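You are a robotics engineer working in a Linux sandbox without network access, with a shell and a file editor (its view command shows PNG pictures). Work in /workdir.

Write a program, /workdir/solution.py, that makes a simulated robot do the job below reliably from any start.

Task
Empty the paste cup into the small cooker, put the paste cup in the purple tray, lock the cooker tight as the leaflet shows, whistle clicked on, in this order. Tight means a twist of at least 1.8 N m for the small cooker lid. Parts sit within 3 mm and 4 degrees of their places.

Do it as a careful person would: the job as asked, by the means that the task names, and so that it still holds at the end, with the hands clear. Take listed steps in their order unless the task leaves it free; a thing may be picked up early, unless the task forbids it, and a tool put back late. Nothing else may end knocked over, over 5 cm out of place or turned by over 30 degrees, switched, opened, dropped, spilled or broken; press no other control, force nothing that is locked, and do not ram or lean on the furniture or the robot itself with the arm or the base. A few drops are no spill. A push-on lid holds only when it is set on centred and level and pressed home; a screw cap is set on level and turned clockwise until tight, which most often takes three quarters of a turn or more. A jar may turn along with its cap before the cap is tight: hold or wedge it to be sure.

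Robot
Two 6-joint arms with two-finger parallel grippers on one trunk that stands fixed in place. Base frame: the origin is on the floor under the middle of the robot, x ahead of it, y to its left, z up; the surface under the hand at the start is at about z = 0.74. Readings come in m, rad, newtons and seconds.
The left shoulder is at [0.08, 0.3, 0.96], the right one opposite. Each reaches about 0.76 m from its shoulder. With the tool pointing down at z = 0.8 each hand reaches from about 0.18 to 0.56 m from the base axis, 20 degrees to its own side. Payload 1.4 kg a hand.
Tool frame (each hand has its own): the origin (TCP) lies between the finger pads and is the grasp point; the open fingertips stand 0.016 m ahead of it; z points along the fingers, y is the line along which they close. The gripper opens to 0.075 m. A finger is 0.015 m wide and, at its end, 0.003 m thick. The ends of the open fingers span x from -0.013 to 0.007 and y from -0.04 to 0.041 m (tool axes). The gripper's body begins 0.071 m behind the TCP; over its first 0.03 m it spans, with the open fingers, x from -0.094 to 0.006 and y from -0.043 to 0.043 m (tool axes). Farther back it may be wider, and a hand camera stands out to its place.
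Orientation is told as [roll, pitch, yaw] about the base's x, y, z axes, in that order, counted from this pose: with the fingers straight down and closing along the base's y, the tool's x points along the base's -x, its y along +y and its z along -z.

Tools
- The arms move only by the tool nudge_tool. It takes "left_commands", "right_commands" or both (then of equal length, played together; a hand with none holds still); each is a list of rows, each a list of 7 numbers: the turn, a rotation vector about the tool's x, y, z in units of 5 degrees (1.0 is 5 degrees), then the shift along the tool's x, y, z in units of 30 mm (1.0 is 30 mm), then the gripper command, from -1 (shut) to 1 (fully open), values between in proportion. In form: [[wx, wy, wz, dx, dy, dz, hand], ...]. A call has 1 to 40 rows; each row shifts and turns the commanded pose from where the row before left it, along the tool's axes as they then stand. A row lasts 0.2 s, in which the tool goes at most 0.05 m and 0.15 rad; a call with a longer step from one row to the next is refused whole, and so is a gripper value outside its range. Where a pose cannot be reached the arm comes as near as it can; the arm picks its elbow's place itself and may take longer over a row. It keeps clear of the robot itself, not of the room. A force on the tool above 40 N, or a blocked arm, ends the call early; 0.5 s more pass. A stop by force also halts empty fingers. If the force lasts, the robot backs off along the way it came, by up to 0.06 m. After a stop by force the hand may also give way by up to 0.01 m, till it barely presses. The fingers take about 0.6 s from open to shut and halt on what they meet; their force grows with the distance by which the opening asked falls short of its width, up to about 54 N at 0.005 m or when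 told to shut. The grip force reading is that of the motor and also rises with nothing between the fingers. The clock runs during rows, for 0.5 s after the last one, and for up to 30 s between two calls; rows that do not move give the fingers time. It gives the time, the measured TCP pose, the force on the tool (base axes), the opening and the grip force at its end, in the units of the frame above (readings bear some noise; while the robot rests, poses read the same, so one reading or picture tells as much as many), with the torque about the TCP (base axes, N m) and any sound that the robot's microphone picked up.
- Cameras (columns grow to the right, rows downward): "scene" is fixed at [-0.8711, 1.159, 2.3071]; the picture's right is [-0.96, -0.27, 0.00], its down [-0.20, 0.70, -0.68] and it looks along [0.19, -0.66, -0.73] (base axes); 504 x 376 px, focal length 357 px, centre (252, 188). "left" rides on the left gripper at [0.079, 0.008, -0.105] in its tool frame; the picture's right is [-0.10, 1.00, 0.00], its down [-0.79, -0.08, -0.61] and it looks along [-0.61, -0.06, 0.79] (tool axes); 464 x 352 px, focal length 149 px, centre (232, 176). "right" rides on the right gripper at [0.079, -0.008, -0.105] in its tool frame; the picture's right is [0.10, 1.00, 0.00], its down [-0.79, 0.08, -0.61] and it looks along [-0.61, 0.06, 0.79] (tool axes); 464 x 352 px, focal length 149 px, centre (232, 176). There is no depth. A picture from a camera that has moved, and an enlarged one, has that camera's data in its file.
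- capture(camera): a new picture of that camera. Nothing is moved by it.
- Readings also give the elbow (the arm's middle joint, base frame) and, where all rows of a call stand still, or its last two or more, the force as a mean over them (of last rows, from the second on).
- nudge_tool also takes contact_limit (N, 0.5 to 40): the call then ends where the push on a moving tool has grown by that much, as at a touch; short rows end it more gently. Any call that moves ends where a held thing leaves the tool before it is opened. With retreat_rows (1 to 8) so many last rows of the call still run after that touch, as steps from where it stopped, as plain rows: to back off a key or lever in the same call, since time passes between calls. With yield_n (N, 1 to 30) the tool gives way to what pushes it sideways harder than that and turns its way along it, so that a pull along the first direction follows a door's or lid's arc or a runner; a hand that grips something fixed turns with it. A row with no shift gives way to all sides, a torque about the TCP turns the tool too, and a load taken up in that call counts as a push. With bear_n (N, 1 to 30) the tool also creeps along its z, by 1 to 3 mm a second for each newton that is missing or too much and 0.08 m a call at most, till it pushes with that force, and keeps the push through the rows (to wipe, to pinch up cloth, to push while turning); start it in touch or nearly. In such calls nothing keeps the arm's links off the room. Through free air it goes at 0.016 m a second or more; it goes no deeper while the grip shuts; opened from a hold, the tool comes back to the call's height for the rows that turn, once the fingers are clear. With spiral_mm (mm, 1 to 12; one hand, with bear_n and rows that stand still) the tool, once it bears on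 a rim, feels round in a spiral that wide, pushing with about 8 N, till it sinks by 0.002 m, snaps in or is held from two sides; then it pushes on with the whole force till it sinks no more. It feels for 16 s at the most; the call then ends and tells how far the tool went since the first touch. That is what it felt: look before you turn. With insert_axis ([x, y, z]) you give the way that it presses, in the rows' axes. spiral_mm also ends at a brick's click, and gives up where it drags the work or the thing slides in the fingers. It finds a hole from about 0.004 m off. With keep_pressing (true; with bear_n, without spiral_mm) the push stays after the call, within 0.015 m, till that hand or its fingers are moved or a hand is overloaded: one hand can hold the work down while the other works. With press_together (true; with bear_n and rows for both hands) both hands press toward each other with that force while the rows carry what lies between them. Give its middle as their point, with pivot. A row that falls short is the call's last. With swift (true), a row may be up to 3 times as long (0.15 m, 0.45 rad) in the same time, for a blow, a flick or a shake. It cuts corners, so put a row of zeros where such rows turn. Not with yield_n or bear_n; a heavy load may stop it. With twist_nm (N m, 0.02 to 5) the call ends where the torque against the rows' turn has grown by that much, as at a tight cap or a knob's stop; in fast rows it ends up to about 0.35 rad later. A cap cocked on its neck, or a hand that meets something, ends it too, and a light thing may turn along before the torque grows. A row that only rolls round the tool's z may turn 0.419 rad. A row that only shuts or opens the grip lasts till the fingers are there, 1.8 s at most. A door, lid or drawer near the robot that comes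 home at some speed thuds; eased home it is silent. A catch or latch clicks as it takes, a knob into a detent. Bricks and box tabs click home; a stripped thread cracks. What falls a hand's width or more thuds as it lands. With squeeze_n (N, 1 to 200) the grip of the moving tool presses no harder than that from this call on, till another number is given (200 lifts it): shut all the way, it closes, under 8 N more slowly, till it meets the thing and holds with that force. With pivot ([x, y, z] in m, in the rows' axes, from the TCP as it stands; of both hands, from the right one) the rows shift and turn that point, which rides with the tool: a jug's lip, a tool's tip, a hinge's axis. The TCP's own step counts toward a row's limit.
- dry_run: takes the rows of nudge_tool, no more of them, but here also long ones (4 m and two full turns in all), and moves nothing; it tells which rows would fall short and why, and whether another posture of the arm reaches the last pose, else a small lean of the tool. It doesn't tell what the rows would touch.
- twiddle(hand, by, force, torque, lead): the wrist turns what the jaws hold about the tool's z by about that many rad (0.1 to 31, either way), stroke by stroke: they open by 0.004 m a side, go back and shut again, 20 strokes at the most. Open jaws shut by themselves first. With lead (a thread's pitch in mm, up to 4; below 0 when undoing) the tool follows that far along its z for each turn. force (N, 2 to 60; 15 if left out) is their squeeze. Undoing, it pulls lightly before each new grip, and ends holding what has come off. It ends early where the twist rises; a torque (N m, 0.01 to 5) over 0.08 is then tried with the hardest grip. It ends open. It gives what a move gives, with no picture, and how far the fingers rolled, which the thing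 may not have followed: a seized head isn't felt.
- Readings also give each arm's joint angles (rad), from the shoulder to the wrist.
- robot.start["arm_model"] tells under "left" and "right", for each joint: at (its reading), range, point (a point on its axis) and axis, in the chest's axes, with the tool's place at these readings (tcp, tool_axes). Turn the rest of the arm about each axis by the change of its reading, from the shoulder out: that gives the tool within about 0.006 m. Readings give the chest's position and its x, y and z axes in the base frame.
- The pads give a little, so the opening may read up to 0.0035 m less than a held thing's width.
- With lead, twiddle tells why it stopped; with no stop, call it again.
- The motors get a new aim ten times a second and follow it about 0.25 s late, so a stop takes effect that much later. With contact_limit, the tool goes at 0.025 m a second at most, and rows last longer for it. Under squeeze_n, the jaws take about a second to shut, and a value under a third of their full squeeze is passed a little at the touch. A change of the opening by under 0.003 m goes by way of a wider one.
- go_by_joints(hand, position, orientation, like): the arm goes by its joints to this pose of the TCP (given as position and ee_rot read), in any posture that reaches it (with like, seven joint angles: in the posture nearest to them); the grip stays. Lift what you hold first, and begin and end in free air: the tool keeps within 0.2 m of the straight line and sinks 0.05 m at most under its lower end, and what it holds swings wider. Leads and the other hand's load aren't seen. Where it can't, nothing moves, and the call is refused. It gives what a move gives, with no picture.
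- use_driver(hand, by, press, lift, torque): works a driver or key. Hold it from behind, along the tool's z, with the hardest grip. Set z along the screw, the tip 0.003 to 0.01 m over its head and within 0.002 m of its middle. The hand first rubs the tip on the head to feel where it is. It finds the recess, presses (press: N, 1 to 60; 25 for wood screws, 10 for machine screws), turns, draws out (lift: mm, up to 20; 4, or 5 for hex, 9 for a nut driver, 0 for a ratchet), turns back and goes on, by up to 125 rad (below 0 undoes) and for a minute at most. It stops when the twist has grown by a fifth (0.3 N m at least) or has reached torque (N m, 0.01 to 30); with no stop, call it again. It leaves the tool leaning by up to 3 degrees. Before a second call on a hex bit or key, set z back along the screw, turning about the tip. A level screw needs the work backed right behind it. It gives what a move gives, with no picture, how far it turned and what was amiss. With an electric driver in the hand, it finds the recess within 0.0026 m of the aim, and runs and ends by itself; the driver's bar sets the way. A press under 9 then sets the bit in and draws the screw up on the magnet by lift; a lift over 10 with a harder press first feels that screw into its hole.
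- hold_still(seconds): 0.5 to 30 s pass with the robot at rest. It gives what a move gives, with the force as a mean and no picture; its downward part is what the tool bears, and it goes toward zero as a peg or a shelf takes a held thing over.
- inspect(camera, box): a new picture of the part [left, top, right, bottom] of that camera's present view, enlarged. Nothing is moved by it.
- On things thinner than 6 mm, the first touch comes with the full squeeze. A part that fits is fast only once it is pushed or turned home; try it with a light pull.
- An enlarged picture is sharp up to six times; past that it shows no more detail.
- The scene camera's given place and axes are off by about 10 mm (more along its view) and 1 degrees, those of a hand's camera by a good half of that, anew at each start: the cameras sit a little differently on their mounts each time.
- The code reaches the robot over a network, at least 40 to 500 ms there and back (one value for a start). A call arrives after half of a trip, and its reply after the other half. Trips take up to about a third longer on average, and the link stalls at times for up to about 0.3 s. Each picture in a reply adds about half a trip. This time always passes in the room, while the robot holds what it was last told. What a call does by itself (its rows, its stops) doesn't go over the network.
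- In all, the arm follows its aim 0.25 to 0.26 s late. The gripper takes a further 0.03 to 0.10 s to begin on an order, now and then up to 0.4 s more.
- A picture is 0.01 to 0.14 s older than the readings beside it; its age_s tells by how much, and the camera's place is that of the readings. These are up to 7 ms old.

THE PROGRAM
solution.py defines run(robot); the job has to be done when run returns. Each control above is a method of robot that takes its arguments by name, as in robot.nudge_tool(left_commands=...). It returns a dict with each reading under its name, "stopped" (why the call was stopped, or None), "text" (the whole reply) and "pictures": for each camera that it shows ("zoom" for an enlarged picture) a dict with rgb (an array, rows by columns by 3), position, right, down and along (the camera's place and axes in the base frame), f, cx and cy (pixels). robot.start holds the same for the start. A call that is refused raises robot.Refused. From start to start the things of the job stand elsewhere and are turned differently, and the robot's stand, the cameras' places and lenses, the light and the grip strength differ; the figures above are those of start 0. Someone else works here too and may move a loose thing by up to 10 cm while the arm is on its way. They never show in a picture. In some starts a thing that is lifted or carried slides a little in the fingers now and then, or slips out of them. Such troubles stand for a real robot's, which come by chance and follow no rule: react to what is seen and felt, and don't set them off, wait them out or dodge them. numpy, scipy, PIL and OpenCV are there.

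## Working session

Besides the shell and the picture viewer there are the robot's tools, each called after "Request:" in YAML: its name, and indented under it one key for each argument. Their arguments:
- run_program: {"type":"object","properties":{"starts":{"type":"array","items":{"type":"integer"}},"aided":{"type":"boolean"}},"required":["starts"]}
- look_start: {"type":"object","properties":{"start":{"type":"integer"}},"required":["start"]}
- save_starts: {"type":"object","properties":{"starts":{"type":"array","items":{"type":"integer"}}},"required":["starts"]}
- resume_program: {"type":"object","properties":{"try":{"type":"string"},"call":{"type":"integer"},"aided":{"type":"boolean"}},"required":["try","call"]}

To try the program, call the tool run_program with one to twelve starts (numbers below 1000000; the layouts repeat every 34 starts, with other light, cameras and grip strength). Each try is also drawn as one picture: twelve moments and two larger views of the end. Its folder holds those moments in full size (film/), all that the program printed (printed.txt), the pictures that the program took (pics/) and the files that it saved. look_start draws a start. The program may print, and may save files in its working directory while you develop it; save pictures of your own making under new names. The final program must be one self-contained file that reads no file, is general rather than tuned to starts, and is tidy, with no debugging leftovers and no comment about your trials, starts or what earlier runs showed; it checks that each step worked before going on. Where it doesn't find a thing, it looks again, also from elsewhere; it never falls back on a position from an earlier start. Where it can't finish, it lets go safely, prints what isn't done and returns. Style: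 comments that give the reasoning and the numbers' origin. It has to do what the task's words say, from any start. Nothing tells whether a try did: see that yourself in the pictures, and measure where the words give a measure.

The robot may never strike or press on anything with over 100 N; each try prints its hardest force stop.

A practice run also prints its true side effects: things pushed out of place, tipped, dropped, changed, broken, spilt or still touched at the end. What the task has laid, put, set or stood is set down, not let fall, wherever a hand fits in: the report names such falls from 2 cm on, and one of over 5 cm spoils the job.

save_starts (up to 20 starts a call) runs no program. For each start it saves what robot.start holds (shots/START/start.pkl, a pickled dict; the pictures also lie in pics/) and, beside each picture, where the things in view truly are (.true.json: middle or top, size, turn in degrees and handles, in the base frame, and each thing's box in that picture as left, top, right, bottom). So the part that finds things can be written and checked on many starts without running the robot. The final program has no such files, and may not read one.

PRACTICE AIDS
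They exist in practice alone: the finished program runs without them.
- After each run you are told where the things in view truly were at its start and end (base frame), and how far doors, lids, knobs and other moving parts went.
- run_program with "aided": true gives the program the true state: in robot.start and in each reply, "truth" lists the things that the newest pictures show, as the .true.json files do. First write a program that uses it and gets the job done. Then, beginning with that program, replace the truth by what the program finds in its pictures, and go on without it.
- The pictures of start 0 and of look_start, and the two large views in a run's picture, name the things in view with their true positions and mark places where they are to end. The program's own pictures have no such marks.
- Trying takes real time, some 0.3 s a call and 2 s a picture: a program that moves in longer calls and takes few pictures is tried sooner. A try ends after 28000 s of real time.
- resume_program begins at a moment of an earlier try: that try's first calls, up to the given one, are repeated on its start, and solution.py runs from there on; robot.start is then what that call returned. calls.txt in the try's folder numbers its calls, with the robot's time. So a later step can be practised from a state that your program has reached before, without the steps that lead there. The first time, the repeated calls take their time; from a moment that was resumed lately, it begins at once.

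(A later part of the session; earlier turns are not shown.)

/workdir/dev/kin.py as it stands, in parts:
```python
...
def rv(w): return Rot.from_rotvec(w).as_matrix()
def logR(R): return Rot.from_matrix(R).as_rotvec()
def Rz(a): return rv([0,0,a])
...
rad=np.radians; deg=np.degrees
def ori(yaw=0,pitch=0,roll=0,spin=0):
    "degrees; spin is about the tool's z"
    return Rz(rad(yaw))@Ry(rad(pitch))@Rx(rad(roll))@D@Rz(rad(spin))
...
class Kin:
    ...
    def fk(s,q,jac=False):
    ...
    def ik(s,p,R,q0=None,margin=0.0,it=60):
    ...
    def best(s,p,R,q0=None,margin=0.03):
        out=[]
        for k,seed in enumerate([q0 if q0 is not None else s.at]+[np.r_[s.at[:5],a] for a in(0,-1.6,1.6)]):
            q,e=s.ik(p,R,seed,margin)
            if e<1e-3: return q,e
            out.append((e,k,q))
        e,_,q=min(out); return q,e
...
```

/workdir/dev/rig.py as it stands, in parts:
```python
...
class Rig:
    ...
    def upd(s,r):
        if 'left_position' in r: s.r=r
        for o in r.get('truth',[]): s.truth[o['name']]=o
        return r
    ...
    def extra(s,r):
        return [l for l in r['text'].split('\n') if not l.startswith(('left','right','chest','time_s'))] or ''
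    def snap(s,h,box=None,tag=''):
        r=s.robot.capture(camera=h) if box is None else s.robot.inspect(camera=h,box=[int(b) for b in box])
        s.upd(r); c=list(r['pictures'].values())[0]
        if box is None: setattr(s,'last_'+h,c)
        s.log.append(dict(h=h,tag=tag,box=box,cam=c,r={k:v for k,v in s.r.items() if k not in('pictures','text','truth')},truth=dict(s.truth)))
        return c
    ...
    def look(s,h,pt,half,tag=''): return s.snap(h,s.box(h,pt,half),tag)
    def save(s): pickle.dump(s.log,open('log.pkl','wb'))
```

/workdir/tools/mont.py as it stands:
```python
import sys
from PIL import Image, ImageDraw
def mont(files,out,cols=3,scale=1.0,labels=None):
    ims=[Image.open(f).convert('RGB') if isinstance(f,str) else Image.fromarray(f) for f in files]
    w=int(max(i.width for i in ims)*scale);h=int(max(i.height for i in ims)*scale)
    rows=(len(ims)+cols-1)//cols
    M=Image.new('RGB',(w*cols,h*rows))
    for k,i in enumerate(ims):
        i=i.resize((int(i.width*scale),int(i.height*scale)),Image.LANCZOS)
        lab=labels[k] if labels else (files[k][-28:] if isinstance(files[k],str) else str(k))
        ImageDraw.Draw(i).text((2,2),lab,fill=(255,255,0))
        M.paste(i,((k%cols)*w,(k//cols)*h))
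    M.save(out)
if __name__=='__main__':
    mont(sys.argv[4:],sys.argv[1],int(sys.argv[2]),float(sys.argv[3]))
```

```bash
cd /workdir; cat > dev/arm0.py <<'E'
"first arm class, for trying the mechanisms with the aid"
from rig import *
import re
FR=rad(np.array([0.42,0.95,0.95,0.8,0.52,0.6]))
class Arm:
    def __init__(s,G,h,dq):
        s.G=G;s.h=h;s.K=G.K[h];s.dq=rad(np.array(dq));s.read();s.qc=s.q.copy();s.g=np.zeros(6);s.grip=1
    def read(s): s.q=s.K.ik(*pose(s.G.r,s.h),s.G.q(s.h),margin=-0.1)[0]
    def pose(s): return s.K.fk(s.q+s.dq)
    def rows(s,qs,wait=0):
        "qs: wanted readings"
        last=s.q;lag=s.qc-s.q-s.g;C=[s.qc]
        for q in qs:
            e=q-last;last=q; new=np.clip(lag+8*e,-0.85*FR,0.85*FR); lag=np.where(e>0,np.maximum(lag,new),np.minimum(lag,new))
            C.append(np.clip(q+s.g+lag,s.K.rng[:,0]+.002,s.K.rng[:,1]-.002))
        out=[];Q=[]
        for a,b in zip(C,C[1:]):
            A,B=s.K.fk(a),s.K.fk(b); n=int(max(1,np.ceil(np.linalg.norm(A[0]-B[0])/0.045),np.ceil(np.linalg.norm(logR(A[1].T@B[1]))/0.14)))
            for i in range(n): out+=rows(*s.K.fk(a+(b-a)*i/n),*s.K.fk(a+(b-a)*(i+1)/n),s.grip,n=1); Q.append(a+(b-a)*(i+1)/n)
        return out+[[0,0,0,0,0,0,s.grip]]*wait,Q+[C[-1]]*wait
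    def send(s,rr,Q,**kw):
        while rr:
            r=s.G.upd(s.G.robot.nudge_tool(**{s.h+'_commands':rr[:40]},**kw)); s.read()
            if r['stopped'] or any(k in kw for k in('bear_n','yield_n')):
                s.qc=s.q+s.g; break
            s.qc=Q[:40][-1]; rr=rr[40:];Q=Q[40:]
        d=s.qc-s.q; s.g=np.clip(s.g,d-1.15*FR,d+1.15*FR)
        return r
    def joints(s,p,R,wait=2):
        q1,e=s.K.best(np.array(p,float),R,s.q+s.dq)
        if e>1e-3: say('UNREACHABLE',p,e)
        q1=q1-s.dq; n=int(abs(q1-s.q).max()/0.1)+1
        r=s.send(*s.rows([s.q+(q1-s.q)*(i+1)/n for i in range(n)],wait)); s.say('joints',p,R); return r
    def linepath(s,p,R,step=0.02,astep=0.08):
        p0,R0=s.pose(); w=logR(R@R0.T); n=int(max(np.linalg.norm(p-p0)/step,np.linalg.norm(w)/astep))+1; q=s.q+s.dq; qs=[]
        for i in range(1,n+1):
            q,e=s.K.ik(p0+(p-p0)*i/n,rv(w*i/n)@R0,q,0.01); qs.append(q-s.dq)
        if e>1e-3: say('UNREACHABLE',p,e)
        return qs
    def line(s,p,R,wait=3,step=0.02,quiet=False,**kw):
        p=np.array(p,float); r=s.send(*s.rows(s.linepath(p,R,step),wait),**kw)
        if not quiet: s.say('line',p,R)
        return r
    def settle(s,p,R,tol=0.001,n=6):
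        for i in range(n):
            p0,R0=s.pose()
            if np.linalg.norm(p0-p)<tol and np.linalg.norm(logR(R0@R.T))<rad(0.6): break
            s.line(p,R,quiet=True)
        s.say('settled %d'%i,p,R)
    def to(s,p,R,**kw): s.line(p,R,quiet=True,**kw); s.settle(np.array(p,float),R)
    def hand(s,w,wait=4,**kw):
        s.grip=float(np.clip(w/0.0375-1,-1,1)); r=s.send([[0,0,0,0,0,0,s.grip]]*wait,[s.qc]*wait,**kw); s.say('hand',*s.pose()); return r
    def say(s,tag,p,R):
        r=s.G.r;h=s.h;p0,R0=s.pose()
        say(len(s.G.robot.calls),h,tag,'p',p0,'dp',((p0-p)*1e3).round(1),'dR',deg(logR(R0@R.T)).round(1),'F',r[h+'_contact_force'],'T',r[h+'_wrist_torque'],'w',r[h+'_width'],r[h+'_grip_force'],'g',deg(s.g).round(1),s.G.extra(r))
class Count:
    def __init__(s,robot,n=0): s.robot=robot;s.calls=[0]*n;s.start=robot.start;s.Refused=robot.Refused
    def __getattr__(s,k):
        def f(**kw): s.calls.append(k); return getattr(s.robot,k)(**kw)
        return f
def keep(G,arms,name):
    pickle.dump(dict(n=len(G.robot.calls),r=G.r,truth=G.truth,arms={a.h:(a.dq,a.qc,a.g,a.grip) for a in arms}),open(f'/workdir/tmp/{name}.pkl','wb')); say('KEPT',name,len(G.robot.calls))
def begin(robot,name=None):
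    if name is None:
        G=Rig(Count(robot)); return G,Arm(G,'left',DQ['left']),Arm(G,'right',DQ['right'])
    d=pickle.load(open(f'/workdir/tmp/{name}.pkl','rb')); c=Count(robot,d['n']); c.start={**d['r'],**robot.start}; G=Rig(c); G.truth={**d['truth'],**G.truth}; out=[]
    for h in('left','right'):
        a=Arm(G,h,DQ[h]); a.dq,a.qc,a.g,a.grip=d['arms'][h]; out.append(a)
    return G,*out
def tell(G,*names):
    for n in names: o=G.truth[n]; say('   TRUE',n,o['centre'],o['yaw'],o['tilt'],o['foot_top_z'],{k:v for k,v in o.items() if k not in('name','centre','yaw','tilt','foot_top_z','size')} or '')
DQ={'left':[-0.48,2.38,-2.54,3.16,0.06,-2.8],'right':[-0.32,0.54,-0.58,0.54,-0.25,0.27]}
E
cat > solution.py <<'E'
import sys; sys.path.insert(0,'/workdir/dev')
from arm0 import *
def run(robot):
    G,L,R=begin(robot)
    L.line([0.4,0.3,0.98],ori(0,-15)); L.joints([0.33,0.42,0.95],ori(0,-30))
    R.line([0.4,-0.3,0.98],ori(0,-15))
    g=np.array([0.546,0.115,0.757]); yaw=35; O=ori(yaw,-38); side=Rz(rad(yaw))@[0,-1,0]
    tip=np.array([0.006,0,0.016])
    p=g+0.077*side+[0,0,-0.003]-O@tip
    R.hand(0.03); R.joints(p+[0,0,0.16],O); R.to(p+[0,0,0.03],O); G.snap('right'); R.to(p,O); G.snap('right'); G.look('right',p,0.04)
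    R.hand(0); tell(G,'gasket'); R.to(p+[0,0,0.03],O);G.snap('right'); tell(G,'gasket'); R.line(p+[0,0,0.14],O)
    pot=np.array([0.509,-0.157,0.848])-0.0575*np.array([np.cos(rad(150)),np.sin(rad(150)),0])
    yaw=5;O=ori(yaw,-38); side=Rz(rad(yaw))@[0,-1,0]; p=pot+0.077*side-O@tip
    R.to(p+[0,0,0.04],O); G.snap('right'); tell(G,'gasket'); 
    L.joints([0.5,0.1,0.92],ori(-60,-50)); G.look('left',pot,0.1)
    for dz in (0.015,0.005):
        p[:2]+=(pot-G.truth['gasket']['centre'])[:2]; R.to(p+[0,0,dz],O); G.snap('right'); tell(G,'gasket')
    G.look('left',pot,0.1); keep(G,(L,R),'g1')
    R.line(p+[0,0,-0.01],O,step=0.003,contact_limit=3); G.snap('right'); tell(G,'gasket');G.look('left',pot,0.1)
    R.hand(0.02); G.snap('right'); tell(G,'gasket'); R.line(p+[0,0,0.08],O); G.snap('right'); tell(G,'gasket','small cooker');G.look('left',pot,0.1);G.look('right',pot,0.1)
    keep(G,(L,R),'g2'); G.save()
E
```

```text
(no output)
```

Request:
run_program:
  starts: [0]
  aided: true

```text
start 0: the program ran to its end; ended at 96 s after 65 calls; force stops 0; side effects: none; picture: runs/010_start0/film.png
truly, at the start (base frame, m): paste cup middle [0.437, -0.315, 0.776], turned -90.0 degrees; small cooker middle [0.509, -0.157, 0.794], turned 150.0 degrees; kanji tray top [0.491, 0.119, 0.744], turned -93.0 degrees; gasket middle [0.546, 0.115, 0.757], turned -93.0 degrees; small cooker lid middle [0.468, -0.527, 0.765], turned -145.0 degrees; red-topped whistle middle [0.41, 0.184, 0.759], turned 87.0 degrees; purple tray middle [0.491, 0.119, 0.747], turned -93.0 degrees; leaflet middle [0.787, -0.185, 0.873], turned -90.0 degrees
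truly, at the end (base frame, m): paste cup middle [0.437, -0.315, 0.776], turned -90.0 degrees; small cooker middle [0.509, -0.158, 0.794], turned 150.0 degrees; kanji tray top [0.491, 0.119, 0.744], turned -93.0 degrees; gasket middle [0.558, -0.186, 0.849], turned -123.0 degrees; small cooker lid middle [0.468, -0.527, 0.765], turned -145.0 degrees; red-topped whistle middle [0.41, 0.184, 0.759], turned 87.0 degrees; purple tray middle [0.491, 0.119, 0.747], turned -93.0 degrees; leaflet middle [0.787, -0.185, 0.873], turned -90.0 degrees
```

```bash
cd /workdir; cat > tools/last.sh <<'E'
#!/bin/bash
# show the last run's notes and montage its pictures
cd /workdir; d=$(ls -dt runs/* | head -1); echo $d; cut -c1-${W:-330} $d/say.txt; python3 tools/mont.py tmp/m.png ${1:-4} ${2:-1} $(ls $d/pics/*.png | grep -v 000_ | tail -${3:-16})
E
chmod +x tools/last.sh; tools/last.sh
```

```text
runs/010_start0
1 left line p [0.3994 0.2999 0.9799] dp [-0.6 -0.1 -0.1] dR [-0.2  0.3 -0.1] F [0.6, -0.2, -1.5] T [-0.03, 0.02, -0.04] w 0.0751 0.1 g [0.  0.  0.  0.  0.1 0. ] 
2 left joints p [0.3286 0.4209 0.9507] dp [-1.4  0.9  0.7] dR [0.4 0.5 0.5] F [1.8, 1.3, 1.4] T [-0.01, 0.02, 0.02] w 0.0751 0.0 g [-0.   0.   0.  -0.3 -0.5 -0.2] 
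3 right line p [ 0.4    -0.2991  0.9783] dp [ 0.   0.9 -1.7] dR [ 0.3  0.3 -0. ] F [-0.3, -0.2, -1.6] T [0.03, -0.02, 0.02] w 0.0752 0.1 g [ 0.  -0.   0.   0.   0.1  0. ] 
4 right hand p [ 0.3999 -0.299   0.9785] dp [0. 0. 0.] dR [0. 0. 0.] F [0.2, -0.9, -1.5] T [0.02, -0.04, 0.04] w 0.0304 0.1 g [ 0.  -0.   0.   0.   0.1  0. ] 
UNREACHABLE [0.586  0.049  0.9303] 0.0136098677885402
5 right joints p [0.5702 0.0446 0.9272] dp [-15.8  -4.3  -3.1] dR [ 0.9 -1.   0.4] F [-2.5, -0.9, -0.4] T [-0.03, 0.07, -0.03] w 0.0304 0.0 g [ 0.   0.2 -0.2  0.   0.1  0. ] 
12 right settled 5 p [0.5897 0.0506 0.8056] dp [3.7 1.6 5.3] dR [ 0.4 -0.7 -0.1] F [-4.0, -2.5, -0.5] T [-0.01, -0.05, -0.01] w 0.0304 0.0 g [-0.1  0.2 -0.2 -0.5  0.1  0. ] 
20 right settled 5 p [0.5865 0.0515 0.7727] dp [0.5 2.5 2.4] dR [ 0.1 -0.4  0.1] F [-0.3, -0.5, -0.7] T [0.01, 0.02, 0.02] w 0.0304 0.0 g [-0.1  0.5 -0.1 -0.2  0.1  0. ] 
23 right hand p [0.5866 0.0513 0.7726] dp [0. 0. 0.] dR [0. 0. 0.] F [-1.4, -0.6, 0.1] T [0.0, 0.03, 0.02] w 0.0058 54.7 g [-0.1  0.5  0.1 -0.2  0.1  0. ] 
   TRUE gasket [0.546, 0.116, 0.757] -93.0 0 [0.754, 0.76] 
30 right settled 5 p [0.5866 0.0478 0.7952] dp [ 0.6 -1.2 -5.1] dR [-0.1  0.3 -0. ] F [0.9, 0.5, -1.3] T [0.01, -0.01, -0.03] w 0.0058 53.8 g [-0.1  0.7 -0.8  0.2  0.   0. ] 
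   TRUE gasket [0.544, 0.114, 0.779] -93.0 1 [0.775, 0.784] 
UNREACHABLE [0.586  0.049  0.9103] 0.00719162705750777
32 right line p [0.5831 0.048  0.8878] dp [ -2.9  -1.  -22.5] dR [ 0.  -0.1  0.1] F [2.8, 0.4, -0.6] T [0.02, -0.03, 0.01] w 0.0058 54.4 g [-0.1 -1.4 -0.8  0.2  0.   0. ] 
36 right settled 3 p [ 0.5601 -0.2624  0.9046] dp [-0.3  0.5  0.3] dR [ 0. -0. -0.] F [-2.3, 0.4, 0.1] T [-0.04, 0.0, 0.05] w 0.0058 54.0 g [-0.1 -0.1 -0.8  0.2  0.   0. ] 
   TRUE gasket [0.556, -0.186, 0.891] -123.0 0 [0.888, 0.894] 
38 left joints p [0.4999 0.1003 0.9182] dp [-0.1  0.3 -1.8] dR [-0.1 -0.  -0.2] F [-2.2, 1.1, -0.3] T [0.03, 0.04, 0.03] w 0.0751 0.0 g [-0.   0.   0.  -0.3 -0.5 -0.2] 
46 right settled 5 p [ 0.5629 -0.2647  0.8799] dp [ 0.7 -1.   0.6] dR [-0.  -0.1 -0.2] F [0.8, 1.3, -1.0] T [0.02, 0.0, -0.03] w 0.0058 53.8 g [-0.1 -0.  -0.4 -0.   0.   0. ] 
   TRUE gasket [0.559, -0.185, 0.866] -123.0 0 [0.863, 0.869] 
54 right settled 5 p [ 0.5615 -0.2651  0.8682] dp [-0.5 -0.7 -1.1] dR [ 0.   0.2 -0.1] F [-0.1, -0.2, -2.1] T [0.01, -0.04, 0.0] w 0.0058 53.8 g [-0.1 -0.7 -0.3 -0.  -0.1  0. ] 
   TRUE gasket [0.556, -0.186, 0.853] -123.0 0 [0.849, 0.857] 
KEPT g1 56
57 right line p [ 0.5626 -0.2631  0.8632] dp [0.6 1.4 8.9] dR [-0.1 -0.5  0.1] F [0.8, 0.3, 1.4] T [-0.01, 0.01, 0.02] w 0.0058 53.8 g [-0.1  0.  -0.2 -0.6 -0.1  0. ] 
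   TRUE gasket [0.558, -0.186, 0.849] -123.0 1 [0.846, 0.853] 
60 right hand p [ 0.5632 -0.263   0.8625] dp [0. 0. 0.] dR [0. 0. 0.] F [1.6, -0.7, 1.2] T [-0.01, 0.01, 0.01] w 0.02 0.1 g [-0.1  0.  -0.2 -0.6 -0.1  0. ] 
   TRUE gasket [0.558, -0.186, 0.849] -123.0 1 [0.845, 0.853] 
62 right line p [ 0.565  -0.2655  0.9405] dp [ 3.  -1.1 -3.8] dR [ 0.  -0.3 -0. ] F [-1.2, -0.2, -1.1] T [0.01, -0.04, 0.01] w 0.02 0.0 g [-0.1 -0.2 -0.2  0.2 -0.1  0. ] 
   TRUE gasket [0.558, -0.186, 0.849] -123.0 1 [0.845, 0.853] 
   TRUE small cooker [0.509, -0.158, 0.794] 150.0 0 [0.74, 0.848] 
KEPT g2 65
```

View /workdir/tmp/m.png

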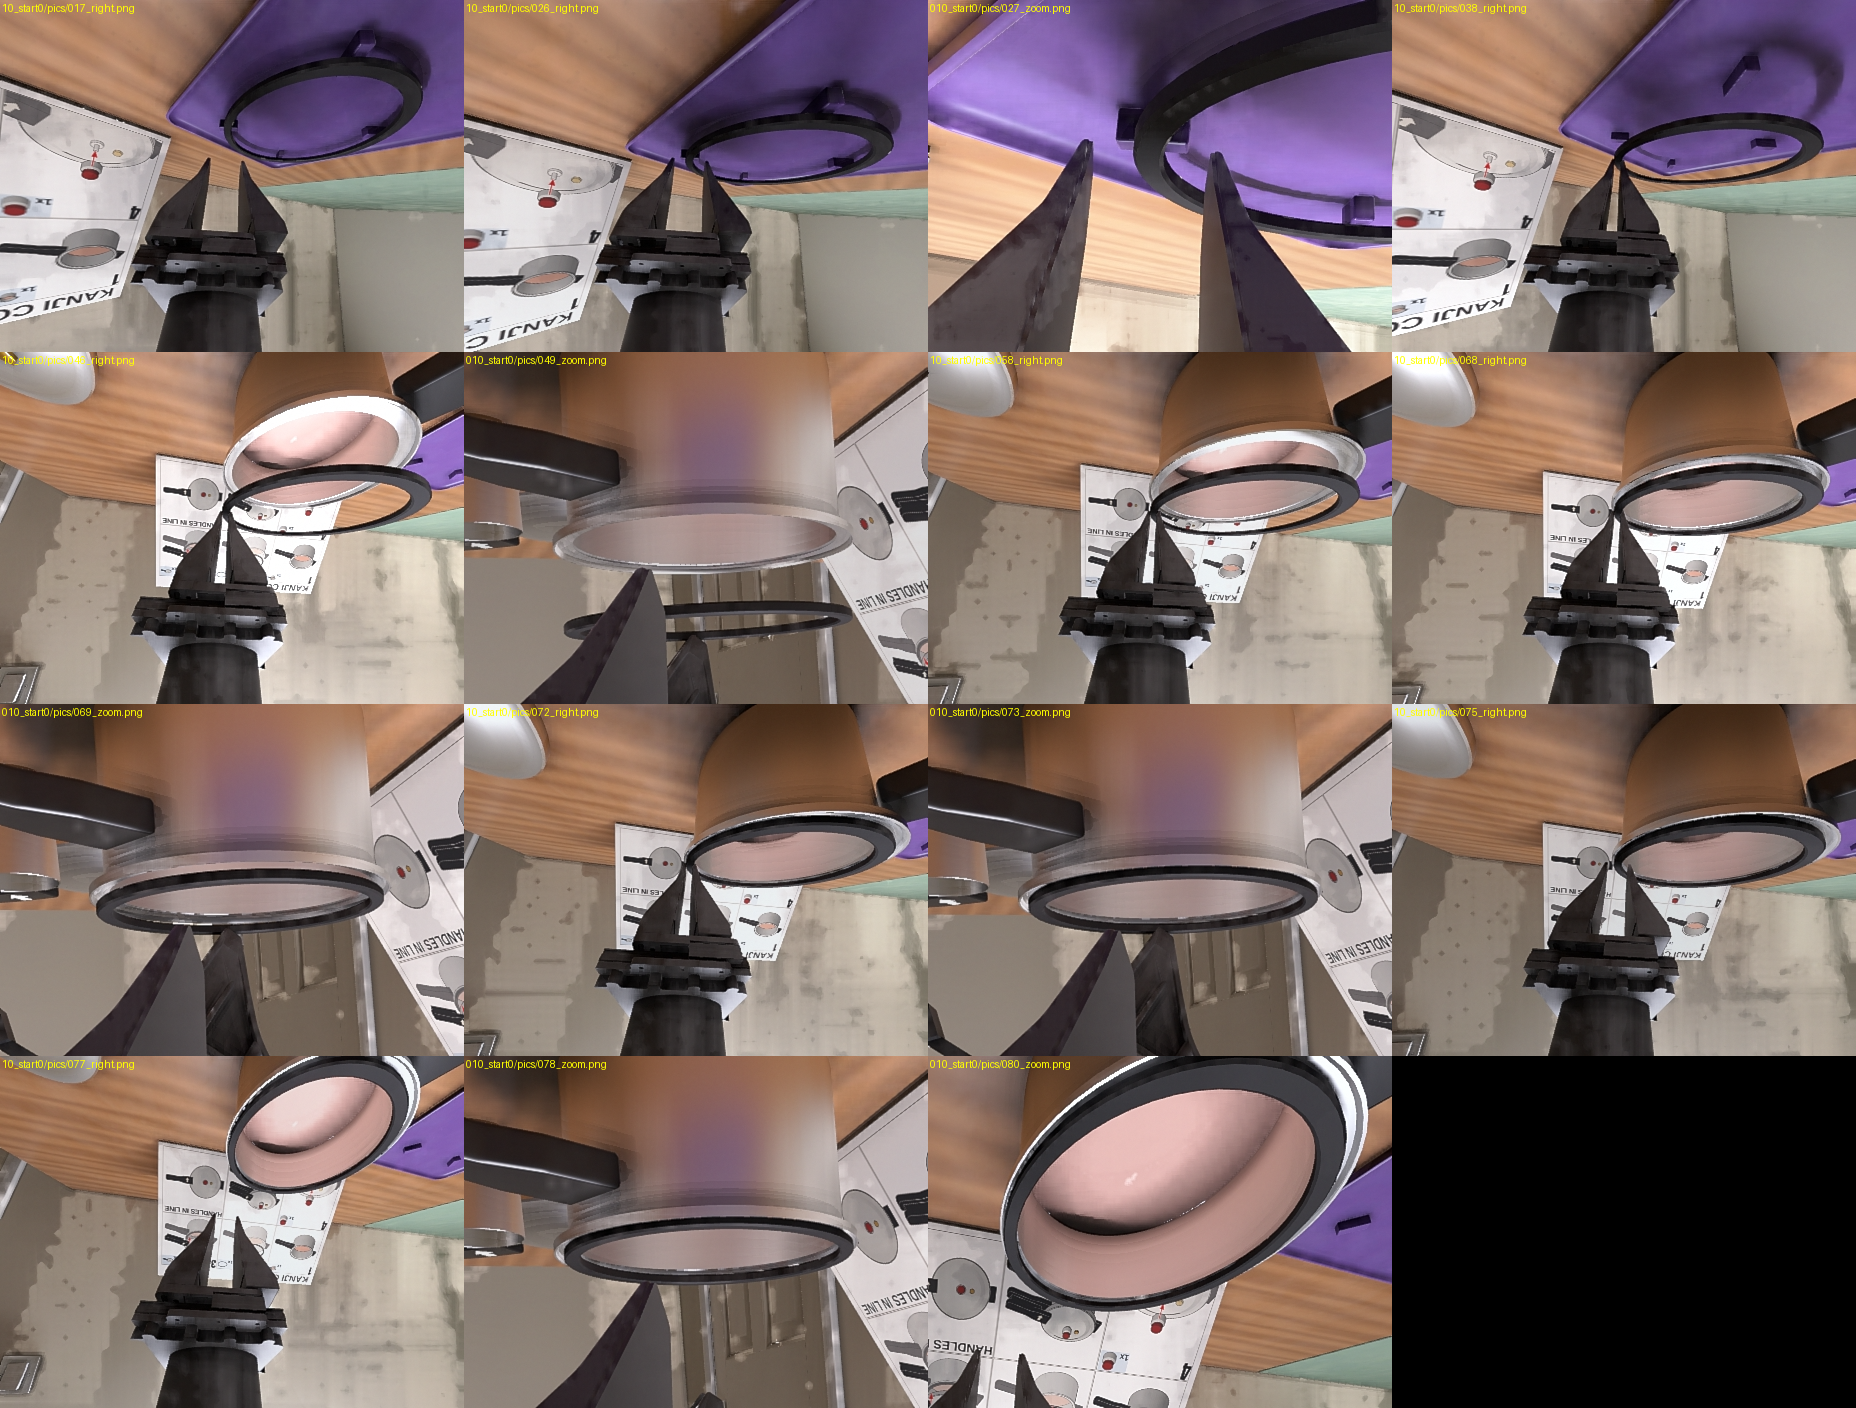

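```bash
cd /workdir && ls && ls dev tmp tools runs && cat dev/kin.py dev/rig.py dev/arm0.py && cat solution.py
```

```text
dev
pics
runs
shots
solution.py
start0
tmp
tools
dev:
__pycache__
arm0.py
ba.py
kin.py
rig.py
vis.py

runs:
002_start1
004_start0
005_start0
006_start0
006_start2
007_start0
007_start2
007_start4
008_start10
009_start0
010_start0

tmp:
ba1.pkl
ba1.py
ba2.pkl
ba2.py
fing.py
g1.pkl
g2.pkl
m.png
m2.png
ov.py

tools:
last.sh
mont.py
tab.py
tab2.py
import numpy as np
from scipy.spatial.transform import Rotation as Rot
D=np.diag([-1.,1,-1])
def rv(w): return Rot.from_rotvec(w).as_matrix()
def logR(R): return Rot.from_matrix(R).as_rotvec()
def Rz(a): return rv([0,0,a])
def Ry(a): return rv([0,a,0])
def Rx(a): return rv([a,0,0])
rad=np.radians; deg=np.degrees
def ori(yaw=0,pitch=0,roll=0,spin=0):
    "degrees; spin is about the tool's z"
    return Rz(rad(yaw))@Ry(rad(pitch))@Rx(rad(roll))@D@Rz(rad(spin))
def pose(r,h): return np.array(r[h+'_position']), Rot.from_euler('xyz',r[h+'_ee_rot']).as_matrix()@D
def rod(k,a):
    K=np.array([[0,-k[2],k[1]],[k[2],0,-k[0]],[-k[1],k[0],0]])
    return np.eye(3)+np.sin(a)*K+(1-np.cos(a))*K@K
IDX=[0,1,3,4,5,6]
class Kin:
    def __init__(s,start,h):
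        m=start['arm_model'][h]; c=np.array(start['chest position'])
        s.at=np.array(m['at'])[IDX]; s.rng=np.array(m['range'])[IDX]
        s.pt=np.array(m['point'])[IDX]+c; s.ax=np.array(m['axis'])[IDX]; s.ax/=np.linalg.norm(s.ax,axis=1)[:,None]
        s.p=np.array(m['tcp'])+c
        U,_,V=np.linalg.svd(np.array(m['tool_axes']).T); s.R=U@V
    def fk(s,q,jac=False):
        R=np.eye(3);t=np.zeros(3);A=[];P=[]
        for i in range(6):
            A.append(R@s.ax[i]);P.append(R@s.pt[i]+t)
            Q=rod(s.ax[i],q[i]-s.at[i]); t=R@(s.pt[i]-Q@s.pt[i])+t; R=R@Q
        p=R@s.p+t
        if not jac: return p,R@s.R
        A=np.array(A);P=np.array(P)
        return p,R@s.R,np.vstack([np.cross(A,p-P).T,A.T]),P
    def ik(s,p,R,q0=None,margin=0.0,it=60):
        q=np.array(s.at if q0 is None else q0,float)
        for _ in range(it):
            p1,R1,J,_=s.fk(q,True)
            e=np.r_[p-p1,0.2*logR(R@R1.T)]; J=J*np.r_[1,1,1,.2,.2,.2][:,None]
            if np.linalg.norm(e)<1e-4: break
            dq=np.linalg.solve(J.T@J+1e-4*np.eye(6),J.T@e); dq*=min(1,0.4/max(1e-9,abs(dq).max()))
            q=np.clip(q+dq,s.rng[:,0]+margin,s.rng[:,1]-margin)
        return q,np.linalg.norm(e)
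    def best(s,p,R,q0=None,margin=0.03):
        out=[]
        for k,seed in enumerate([q0 if q0 is not None else s.at]+[np.r_[s.at[:5],a] for a in(0,-1.6,1.6)]):
            q,e=s.ik(p,R,seed,margin)
            if e<1e-3: return q,e
            out.append((e,k,q))
        e,_,q=min(out); return q,e
def rows(p0,R0,p1,R1,g,step=0.03,astep=0.12,n=None):
    w=logR(R0.T@R1)
    n=n or int(max(1,np.ceil(np.linalg.norm(p1-p0)/step),np.ceil(np.linalg.norm(w)/astep)))
    out=[];R=R0
    for i in range(n):
        d=R.T@(p1-p0)/n
        out.append([float(v) for v in list(w/n/rad(5))+list(d/0.03)+[g]])
        R=R@rv(w/n)
    return out
from kin import *
import pickle
np.set_printoptions(precision=4,suppress=True,linewidth=200)
def say(*a):
    with open('say.txt','a') as f: print(*a,file=f)
class Rig:
    def __init__(s,robot,cmd=None):
        s.robot=robot; s.r=r=robot.start
        s.cmd=cmd or {h:pose(r,h) for h in('left','right')}
        try: s.K={h:Kin(r,h) for h in s.cmd}
        except KeyError:
            st=pickle.load(open('/workdir/shots/0/start.pkl','rb')); s.K={h:Kin(st,h) for h in s.cmd}
        s.g={'left':1,'right':1}; s.log=[]; s.truth={}; s.upd(r)
    def upd(s,r):
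        if 'left_position' in r: s.r=r
        for o in r.get('truth',[]): s.truth[o['name']]=o
        return r
    def go(s,h,p,R,g=None,wait=0,step=0.03,astep=0.12,quiet=False,**kw):
        p=np.array(p,float)
        if g is not None: s.g[h]=g
        rr=rows(*s.cmd[h],p,R,s.g[h],step,astep)+[[0,0,0,0,0,0,s.g[h]]]*wait
        while rr:
            r=s.upd(s.robot.nudge_tool(**{h+'_commands':rr[:40]},**kw)); rr=rr[40:]
            if r['stopped']: break
        s.cmd[h]=(p,R)
        pm,Rm=pose(r,h)
        if not quiet: say(h,'t',r['time_s'],'p',pm,'dp',((pm-p)*1e3).round(1),'dR',deg(logR(Rm@R.T)).round(1),'F',r[h+'_contact_force'],'T',r[h+'_wrist_torque'],'w',r[h+'_width'],r[h+'_grip_force'],r['stopped'] or '',s.extra(r))
        return r
    def q(s,h): return np.array(s.r[h+'_joint angles'])[IDX]
    def jgo(s,h,p,R,g=None,wait=0,q1=None,quiet=False):
        K=s.K[h]; q0,_=K.ik(*s.cmd[h],s.q(h))
        if q1 is None:
            q1,e=K.best(np.array(p,float),R,q0)
            if e>2e-3: print('UNREACHABLE',p,e)
        if g is not None: s.g[h]=g
        n=1
        while True:
            P=[K.fk(q0+(q1-q0)*i/n) for i in range(n+1)]; P[0]=s.cmd[h]
            if all(np.linalg.norm(a[0]-b[0])<0.04 and np.linalg.norm(logR(a[1].T@b[1]))<0.14 for a,b in zip(P,P[1:])): break
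            n+=1
        rr=[rows(*a,*b,s.g[h],n=1)[0] for a,b in zip(P,P[1:])]+[[0,0,0,0,0,0,s.g[h]]]*wait
        while rr:
            r=s.upd(s.robot.nudge_tool(**{h+'_commands':rr[:40]})); rr=rr[40:]
            if r['stopped']: break
        s.cmd[h]=P[-1]; p,R=P[-1]; pm,Rm=pose(r,h)
        if not quiet: say(h,'t',r['time_s'],'p',pm,'dp',((pm-p)*1e3).round(1),'dR',deg(logR(Rm@R.T)).round(1),'F',r[h+'_contact_force'],'T',r[h+'_wrist_torque'],'w',r[h+'_width'],r[h+'_grip_force'],r['stopped'] or '',s.extra(r))
        return r
    def extra(s,r):
        return [l for l in r['text'].split('\n') if not l.startswith(('left','right','chest','time_s'))] or ''
    def snap(s,h,box=None,tag=''):
        r=s.robot.capture(camera=h) if box is None else s.robot.inspect(camera=h,box=[int(b) for b in box])
        s.upd(r); c=list(r['pictures'].values())[0]
        if box is None: setattr(s,'last_'+h,c)
        s.log.append(dict(h=h,tag=tag,box=box,cam=c,r={k:v for k,v in s.r.items() if k not in('pictures','text','truth')},truth=dict(s.truth)))
        return c
    def box(s,h,pt,half):
        if h=='scene': c=s.robot.start['pictures']['scene'] if 'scene' in s.robot.start.get('pictures',{}) else s.snap('scene'); P=c['position']; M=np.array([c['right'],c['down'],c['along']]); f=c['f'];W,H=504,376
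        else:
            p,R=pose(s.r,h); sg=1 if h=='left' else -1
            P=p+R@[0.079,0.008*sg,-0.105]; M=np.array([[-0.097*sg,0.995,0],[-0.787,-0.077*sg,-0.612],[-0.61,-0.06*sg,0.79]])@R.T; f=148.6;W,H=464,352
        d=M@(np.array(pt)-P); u=W/2+f*d[0]/d[2]; v=H/2+f*d[1]/d[2]; k=min(H/2,half*f/d[2]); kw=min(W/2,k*W/H)
        u=np.clip(u,kw,W-kw); v=np.clip(v,k,H-k)
        return [round(u-kw),round(v-k),round(u+kw),round(v+k)]
    def look(s,h,pt,half,tag=''): return s.snap(h,s.box(h,pt,half),tag)
    def save(s): pickle.dump(s.log,open('log.pkl','wb'))
"first arm class, for trying the mechanisms with the aid"
from rig import *
import re
FR=rad(np.array([0.42,0.95,0.95,0.8,0.52,0.6]))
class Arm:
    def __init__(s,G,h,dq):
        s.G=G;s.h=h;s.K=G.K[h];s.dq=rad(np.array(dq));s.read();s.qc=s.q.copy();s.g=np.zeros(6);s.grip=1
    def read(s): s.q=s.K.ik(*pose(s.G.r,s.h),s.G.q(s.h),margin=-0.1)[0]
    def pose(s): return s.K.fk(s.q+s.dq)
    def rows(s,qs,wait=0):
        "qs: wanted readings"
        last=s.q;lag=s.qc-s.q-s.g;C=[s.qc]
        for q in qs:
            e=q-last;last=q; new=np.clip(lag+8*e,-0.85*FR,0.85*FR); lag=np.where(e>0,np.maximum(lag,new),np.minimum(lag,new))
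            C.append(np.clip(q+s.g+lag,s.K.rng[:,0]+.002,s.K.rng[:,1]-.002))
        out=[];Q=[]
        for a,b in zip(C,C[1:]):
            A,B=s.K.fk(a),s.K.fk(b); n=int(max(1,np.ceil(np.linalg.norm(A[0]-B[0])/0.045),np.ceil(np.linalg.norm(logR(A[1].T@B[1]))/0.14)))
            for i in range(n): out+=rows(*s.K.fk(a+(b-a)*i/n),*s.K.fk(a+(b-a)*(i+1)/n),s.grip,n=1); Q.append(a+(b-a)*(i+1)/n)
        return out+[[0,0,0,0,0,0,s.grip]]*wait,Q+[C[-1]]*wait
    def send(s,rr,Q,**kw):
        while rr:
            r=s.G.upd(s.G.robot.nudge_tool(**{s.h+'_commands':rr[:40]},**kw)); s.read()
            if r['stopped'] or any(k in kw for k in('bear_n','yield_n')):
                s.qc=s.q+s.g; break
            s.qc=Q[:40][-1]; rr=rr[40:];Q=Q[40:]
        d=s.qc-s.q; s.g=np.clip(s.g,d-1.15*FR,d+1.15*FR)
        return r
    def joints(s,p,R,wait=2):
        q1,e=s.K.best(np.array(p,float),R,s.q+s.dq)
        if e>1e-3: say('UNREACHABLE',p,e)
        q1=q1-s.dq; n=int(abs(q1-s.q).max()/0.1)+1
        r=s.send(*s.rows([s.q+(q1-s.q)*(i+1)/n for i in range(n)],wait)); s.say('joints',p,R); return r
    def linepath(s,p,R,step=0.02,astep=0.08):
        p0,R0=s.pose(); w=logR(R@R0.T); n=int(max(np.linalg.norm(p-p0)/step,np.linalg.norm(w)/astep))+1; q=s.q+s.dq; qs=[]
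        for i in range(1,n+1):
            q,e=s.K.ik(p0+(p-p0)*i/n,rv(w*i/n)@R0,q,0.01); qs.append(q-s.dq)
        if e>1e-3: say('UNREACHABLE',p,e)
        return qs
    def line(s,p,R,wait=3,step=0.02,quiet=False,**kw):
        p=np.array(p,float); r=s.send(*s.rows(s.linepath(p,R,step),wait),**kw)
        if not quiet: s.say('line',p,R)
        return r
    def settle(s,p,R,tol=0.001,n=6):
        for i in range(n):
            p0,R0=s.pose()
            if np.linalg.norm(p0-p)<tol and np.linalg.norm(logR(R0@R.T))<rad(0.6): break
            s.line(p,R,quiet=True)
        s.say('settled %d'%i,p,R)
    def to(s,p,R,**kw): s.line(p,R,quiet=True,**kw); s.settle(np.array(p,float),R)
    def hand(s,w,wait=4,**kw):
        s.grip=float(np.clip(w/0.0375-1,-1,1)); r=s.send([[0,0,0,0,0,0,s.grip]]*wait,[s.qc]*wait,**kw); s.say('hand',*s.pose()); return r
    def say(s,tag,p,R):
        r=s.G.r;h=s.h;p0,R0=s.pose()
        say(len(s.G.robot.calls),h,tag,'p',p0,'dp',((p0-p)*1e3).round(1),'dR',deg(logR(R0@R.T)).round(1),'F',r[h+'_contact_force'],'T',r[h+'_wrist_torque'],'w',r[h+'_width'],r[h+'_grip_force'],'g',deg(s.g).round(1),s.G.extra(r))
class Count:
    def __init__(s,robot,n=0): s.robot=robot;s.calls=[0]*n;s.start=robot.start;s.Refused=robot.Refused
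    def __getattr__(s,k):
        def f(**kw): s.calls.append(k); return getattr(s.robot,k)(**kw)
        return f
def keep(G,arms,name):
    pickle.dump(dict(n=len(G.robot.calls),r=G.r,truth=G.truth,arms={a.h:(a.dq,a.qc,a.g,a.grip) for a in arms}),open(f'/workdir/tmp/{name}.pkl','wb')); say('KEPT',name,len(G.robot.calls))
def begin(robot,name=None):
    if name is None:
        G=Rig(Count(robot)); return G,Arm(G,'left',DQ['left']),Arm(G,'right',DQ['right'])
    d=pickle.load(open(f'/workdir/tmp/{name}.pkl','rb')); c=Count(robot,d['n']); c.start={**d['r'],**robot.start}; G=Rig(c); G.truth={**d['truth'],**G.truth}; out=[]
    for h in('left','right'):
        a=Arm(G,h,DQ[h]); a.dq,a.qc,a.g,a.grip=d['arms'][h]; out.append(a)
    return G,*out
def tell(G,*names):
    for n in names: o=G.truth[n]; say('   TRUE',n,o['centre'],o['yaw'],o['tilt'],o['foot_top_z'],{k:v for k,v in o.items() if k not in('name','centre','yaw','tilt','foot_top_z','size')} or '')
DQ={'left':[-0.48,2.38,-2.54,3.16,0.06,-2.8],'right':[-0.32,0.54,-0.58,0.54,-0.25,0.27]}
import sys; sys.path.insert(0,'/workdir/dev')
from arm0 import *
def run(robot):
    G,L,R=begin(robot)
    L.line([0.4,0.3,0.98],ori(0,-15)); L.joints([0.33,0.42,0.95],ori(0,-30))
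    R.line([0.4,-0.3,0.98],ori(0,-15))
    g=np.array([0.546,0.115,0.757]); yaw=35; O=ori(yaw,-38); side=Rz(rad(yaw))@[0,-1,0]
    tip=np.array([0.006,0,0.016])
    p=g+0.077*side+[0,0,-0.003]-O@tip
    R.hand(0.03); R.joints(p+[0,0,0.16],O); R.to(p+[0,0,0.03],O); G.snap('right'); R.to(p,O); G.snap('right'); G.look('right',p,0.04)
    R.hand(0); tell(G,'gasket'); R.to(p+[0,0,0.03],O);G.snap('right'); tell(G,'gasket'); R.line(p+[0,0,0.14],O)
    pot=np.array([0.509,-0.157,0.848])-0.0575*np.array([np.cos(rad(150)),np.sin(rad(150)),0])
    yaw=5;O=ori(yaw,-38); side=Rz(rad(yaw))@[0,-1,0]; p=pot+0.077*side-O@tip
    R.to(p+[0,0,0.04],O); G.snap('right'); tell(G,'gasket'); 
    L.joints([0.5,0.1,0.92],ori(-60,-50)); G.look('left',pot,0.1)
    for dz in (0.015,0.005):
        p[:2]+=(pot-G.truth['gasket']['centre'])[:2]; R.to(p+[0,0,dz],O); G.snap('right'); tell(G,'gasket')
    G.look('left',pot,0.1); keep(G,(L,R),'g1')
    R.line(p+[0,0,-0.01],O,step=0.003,contact_limit=3); G.snap('right'); tell(G,'gasket');G.look('left',pot,0.1)
    R.hand(0.02); G.snap('right'); tell(G,'gasket'); R.line(p+[0,0,0.08],O); G.snap('right'); tell(G,'gasket','small cooker');G.look('left',pot,0.1);G.look('right',pot,0.1)
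    keep(G,(L,R),'g2'); G.save()
```

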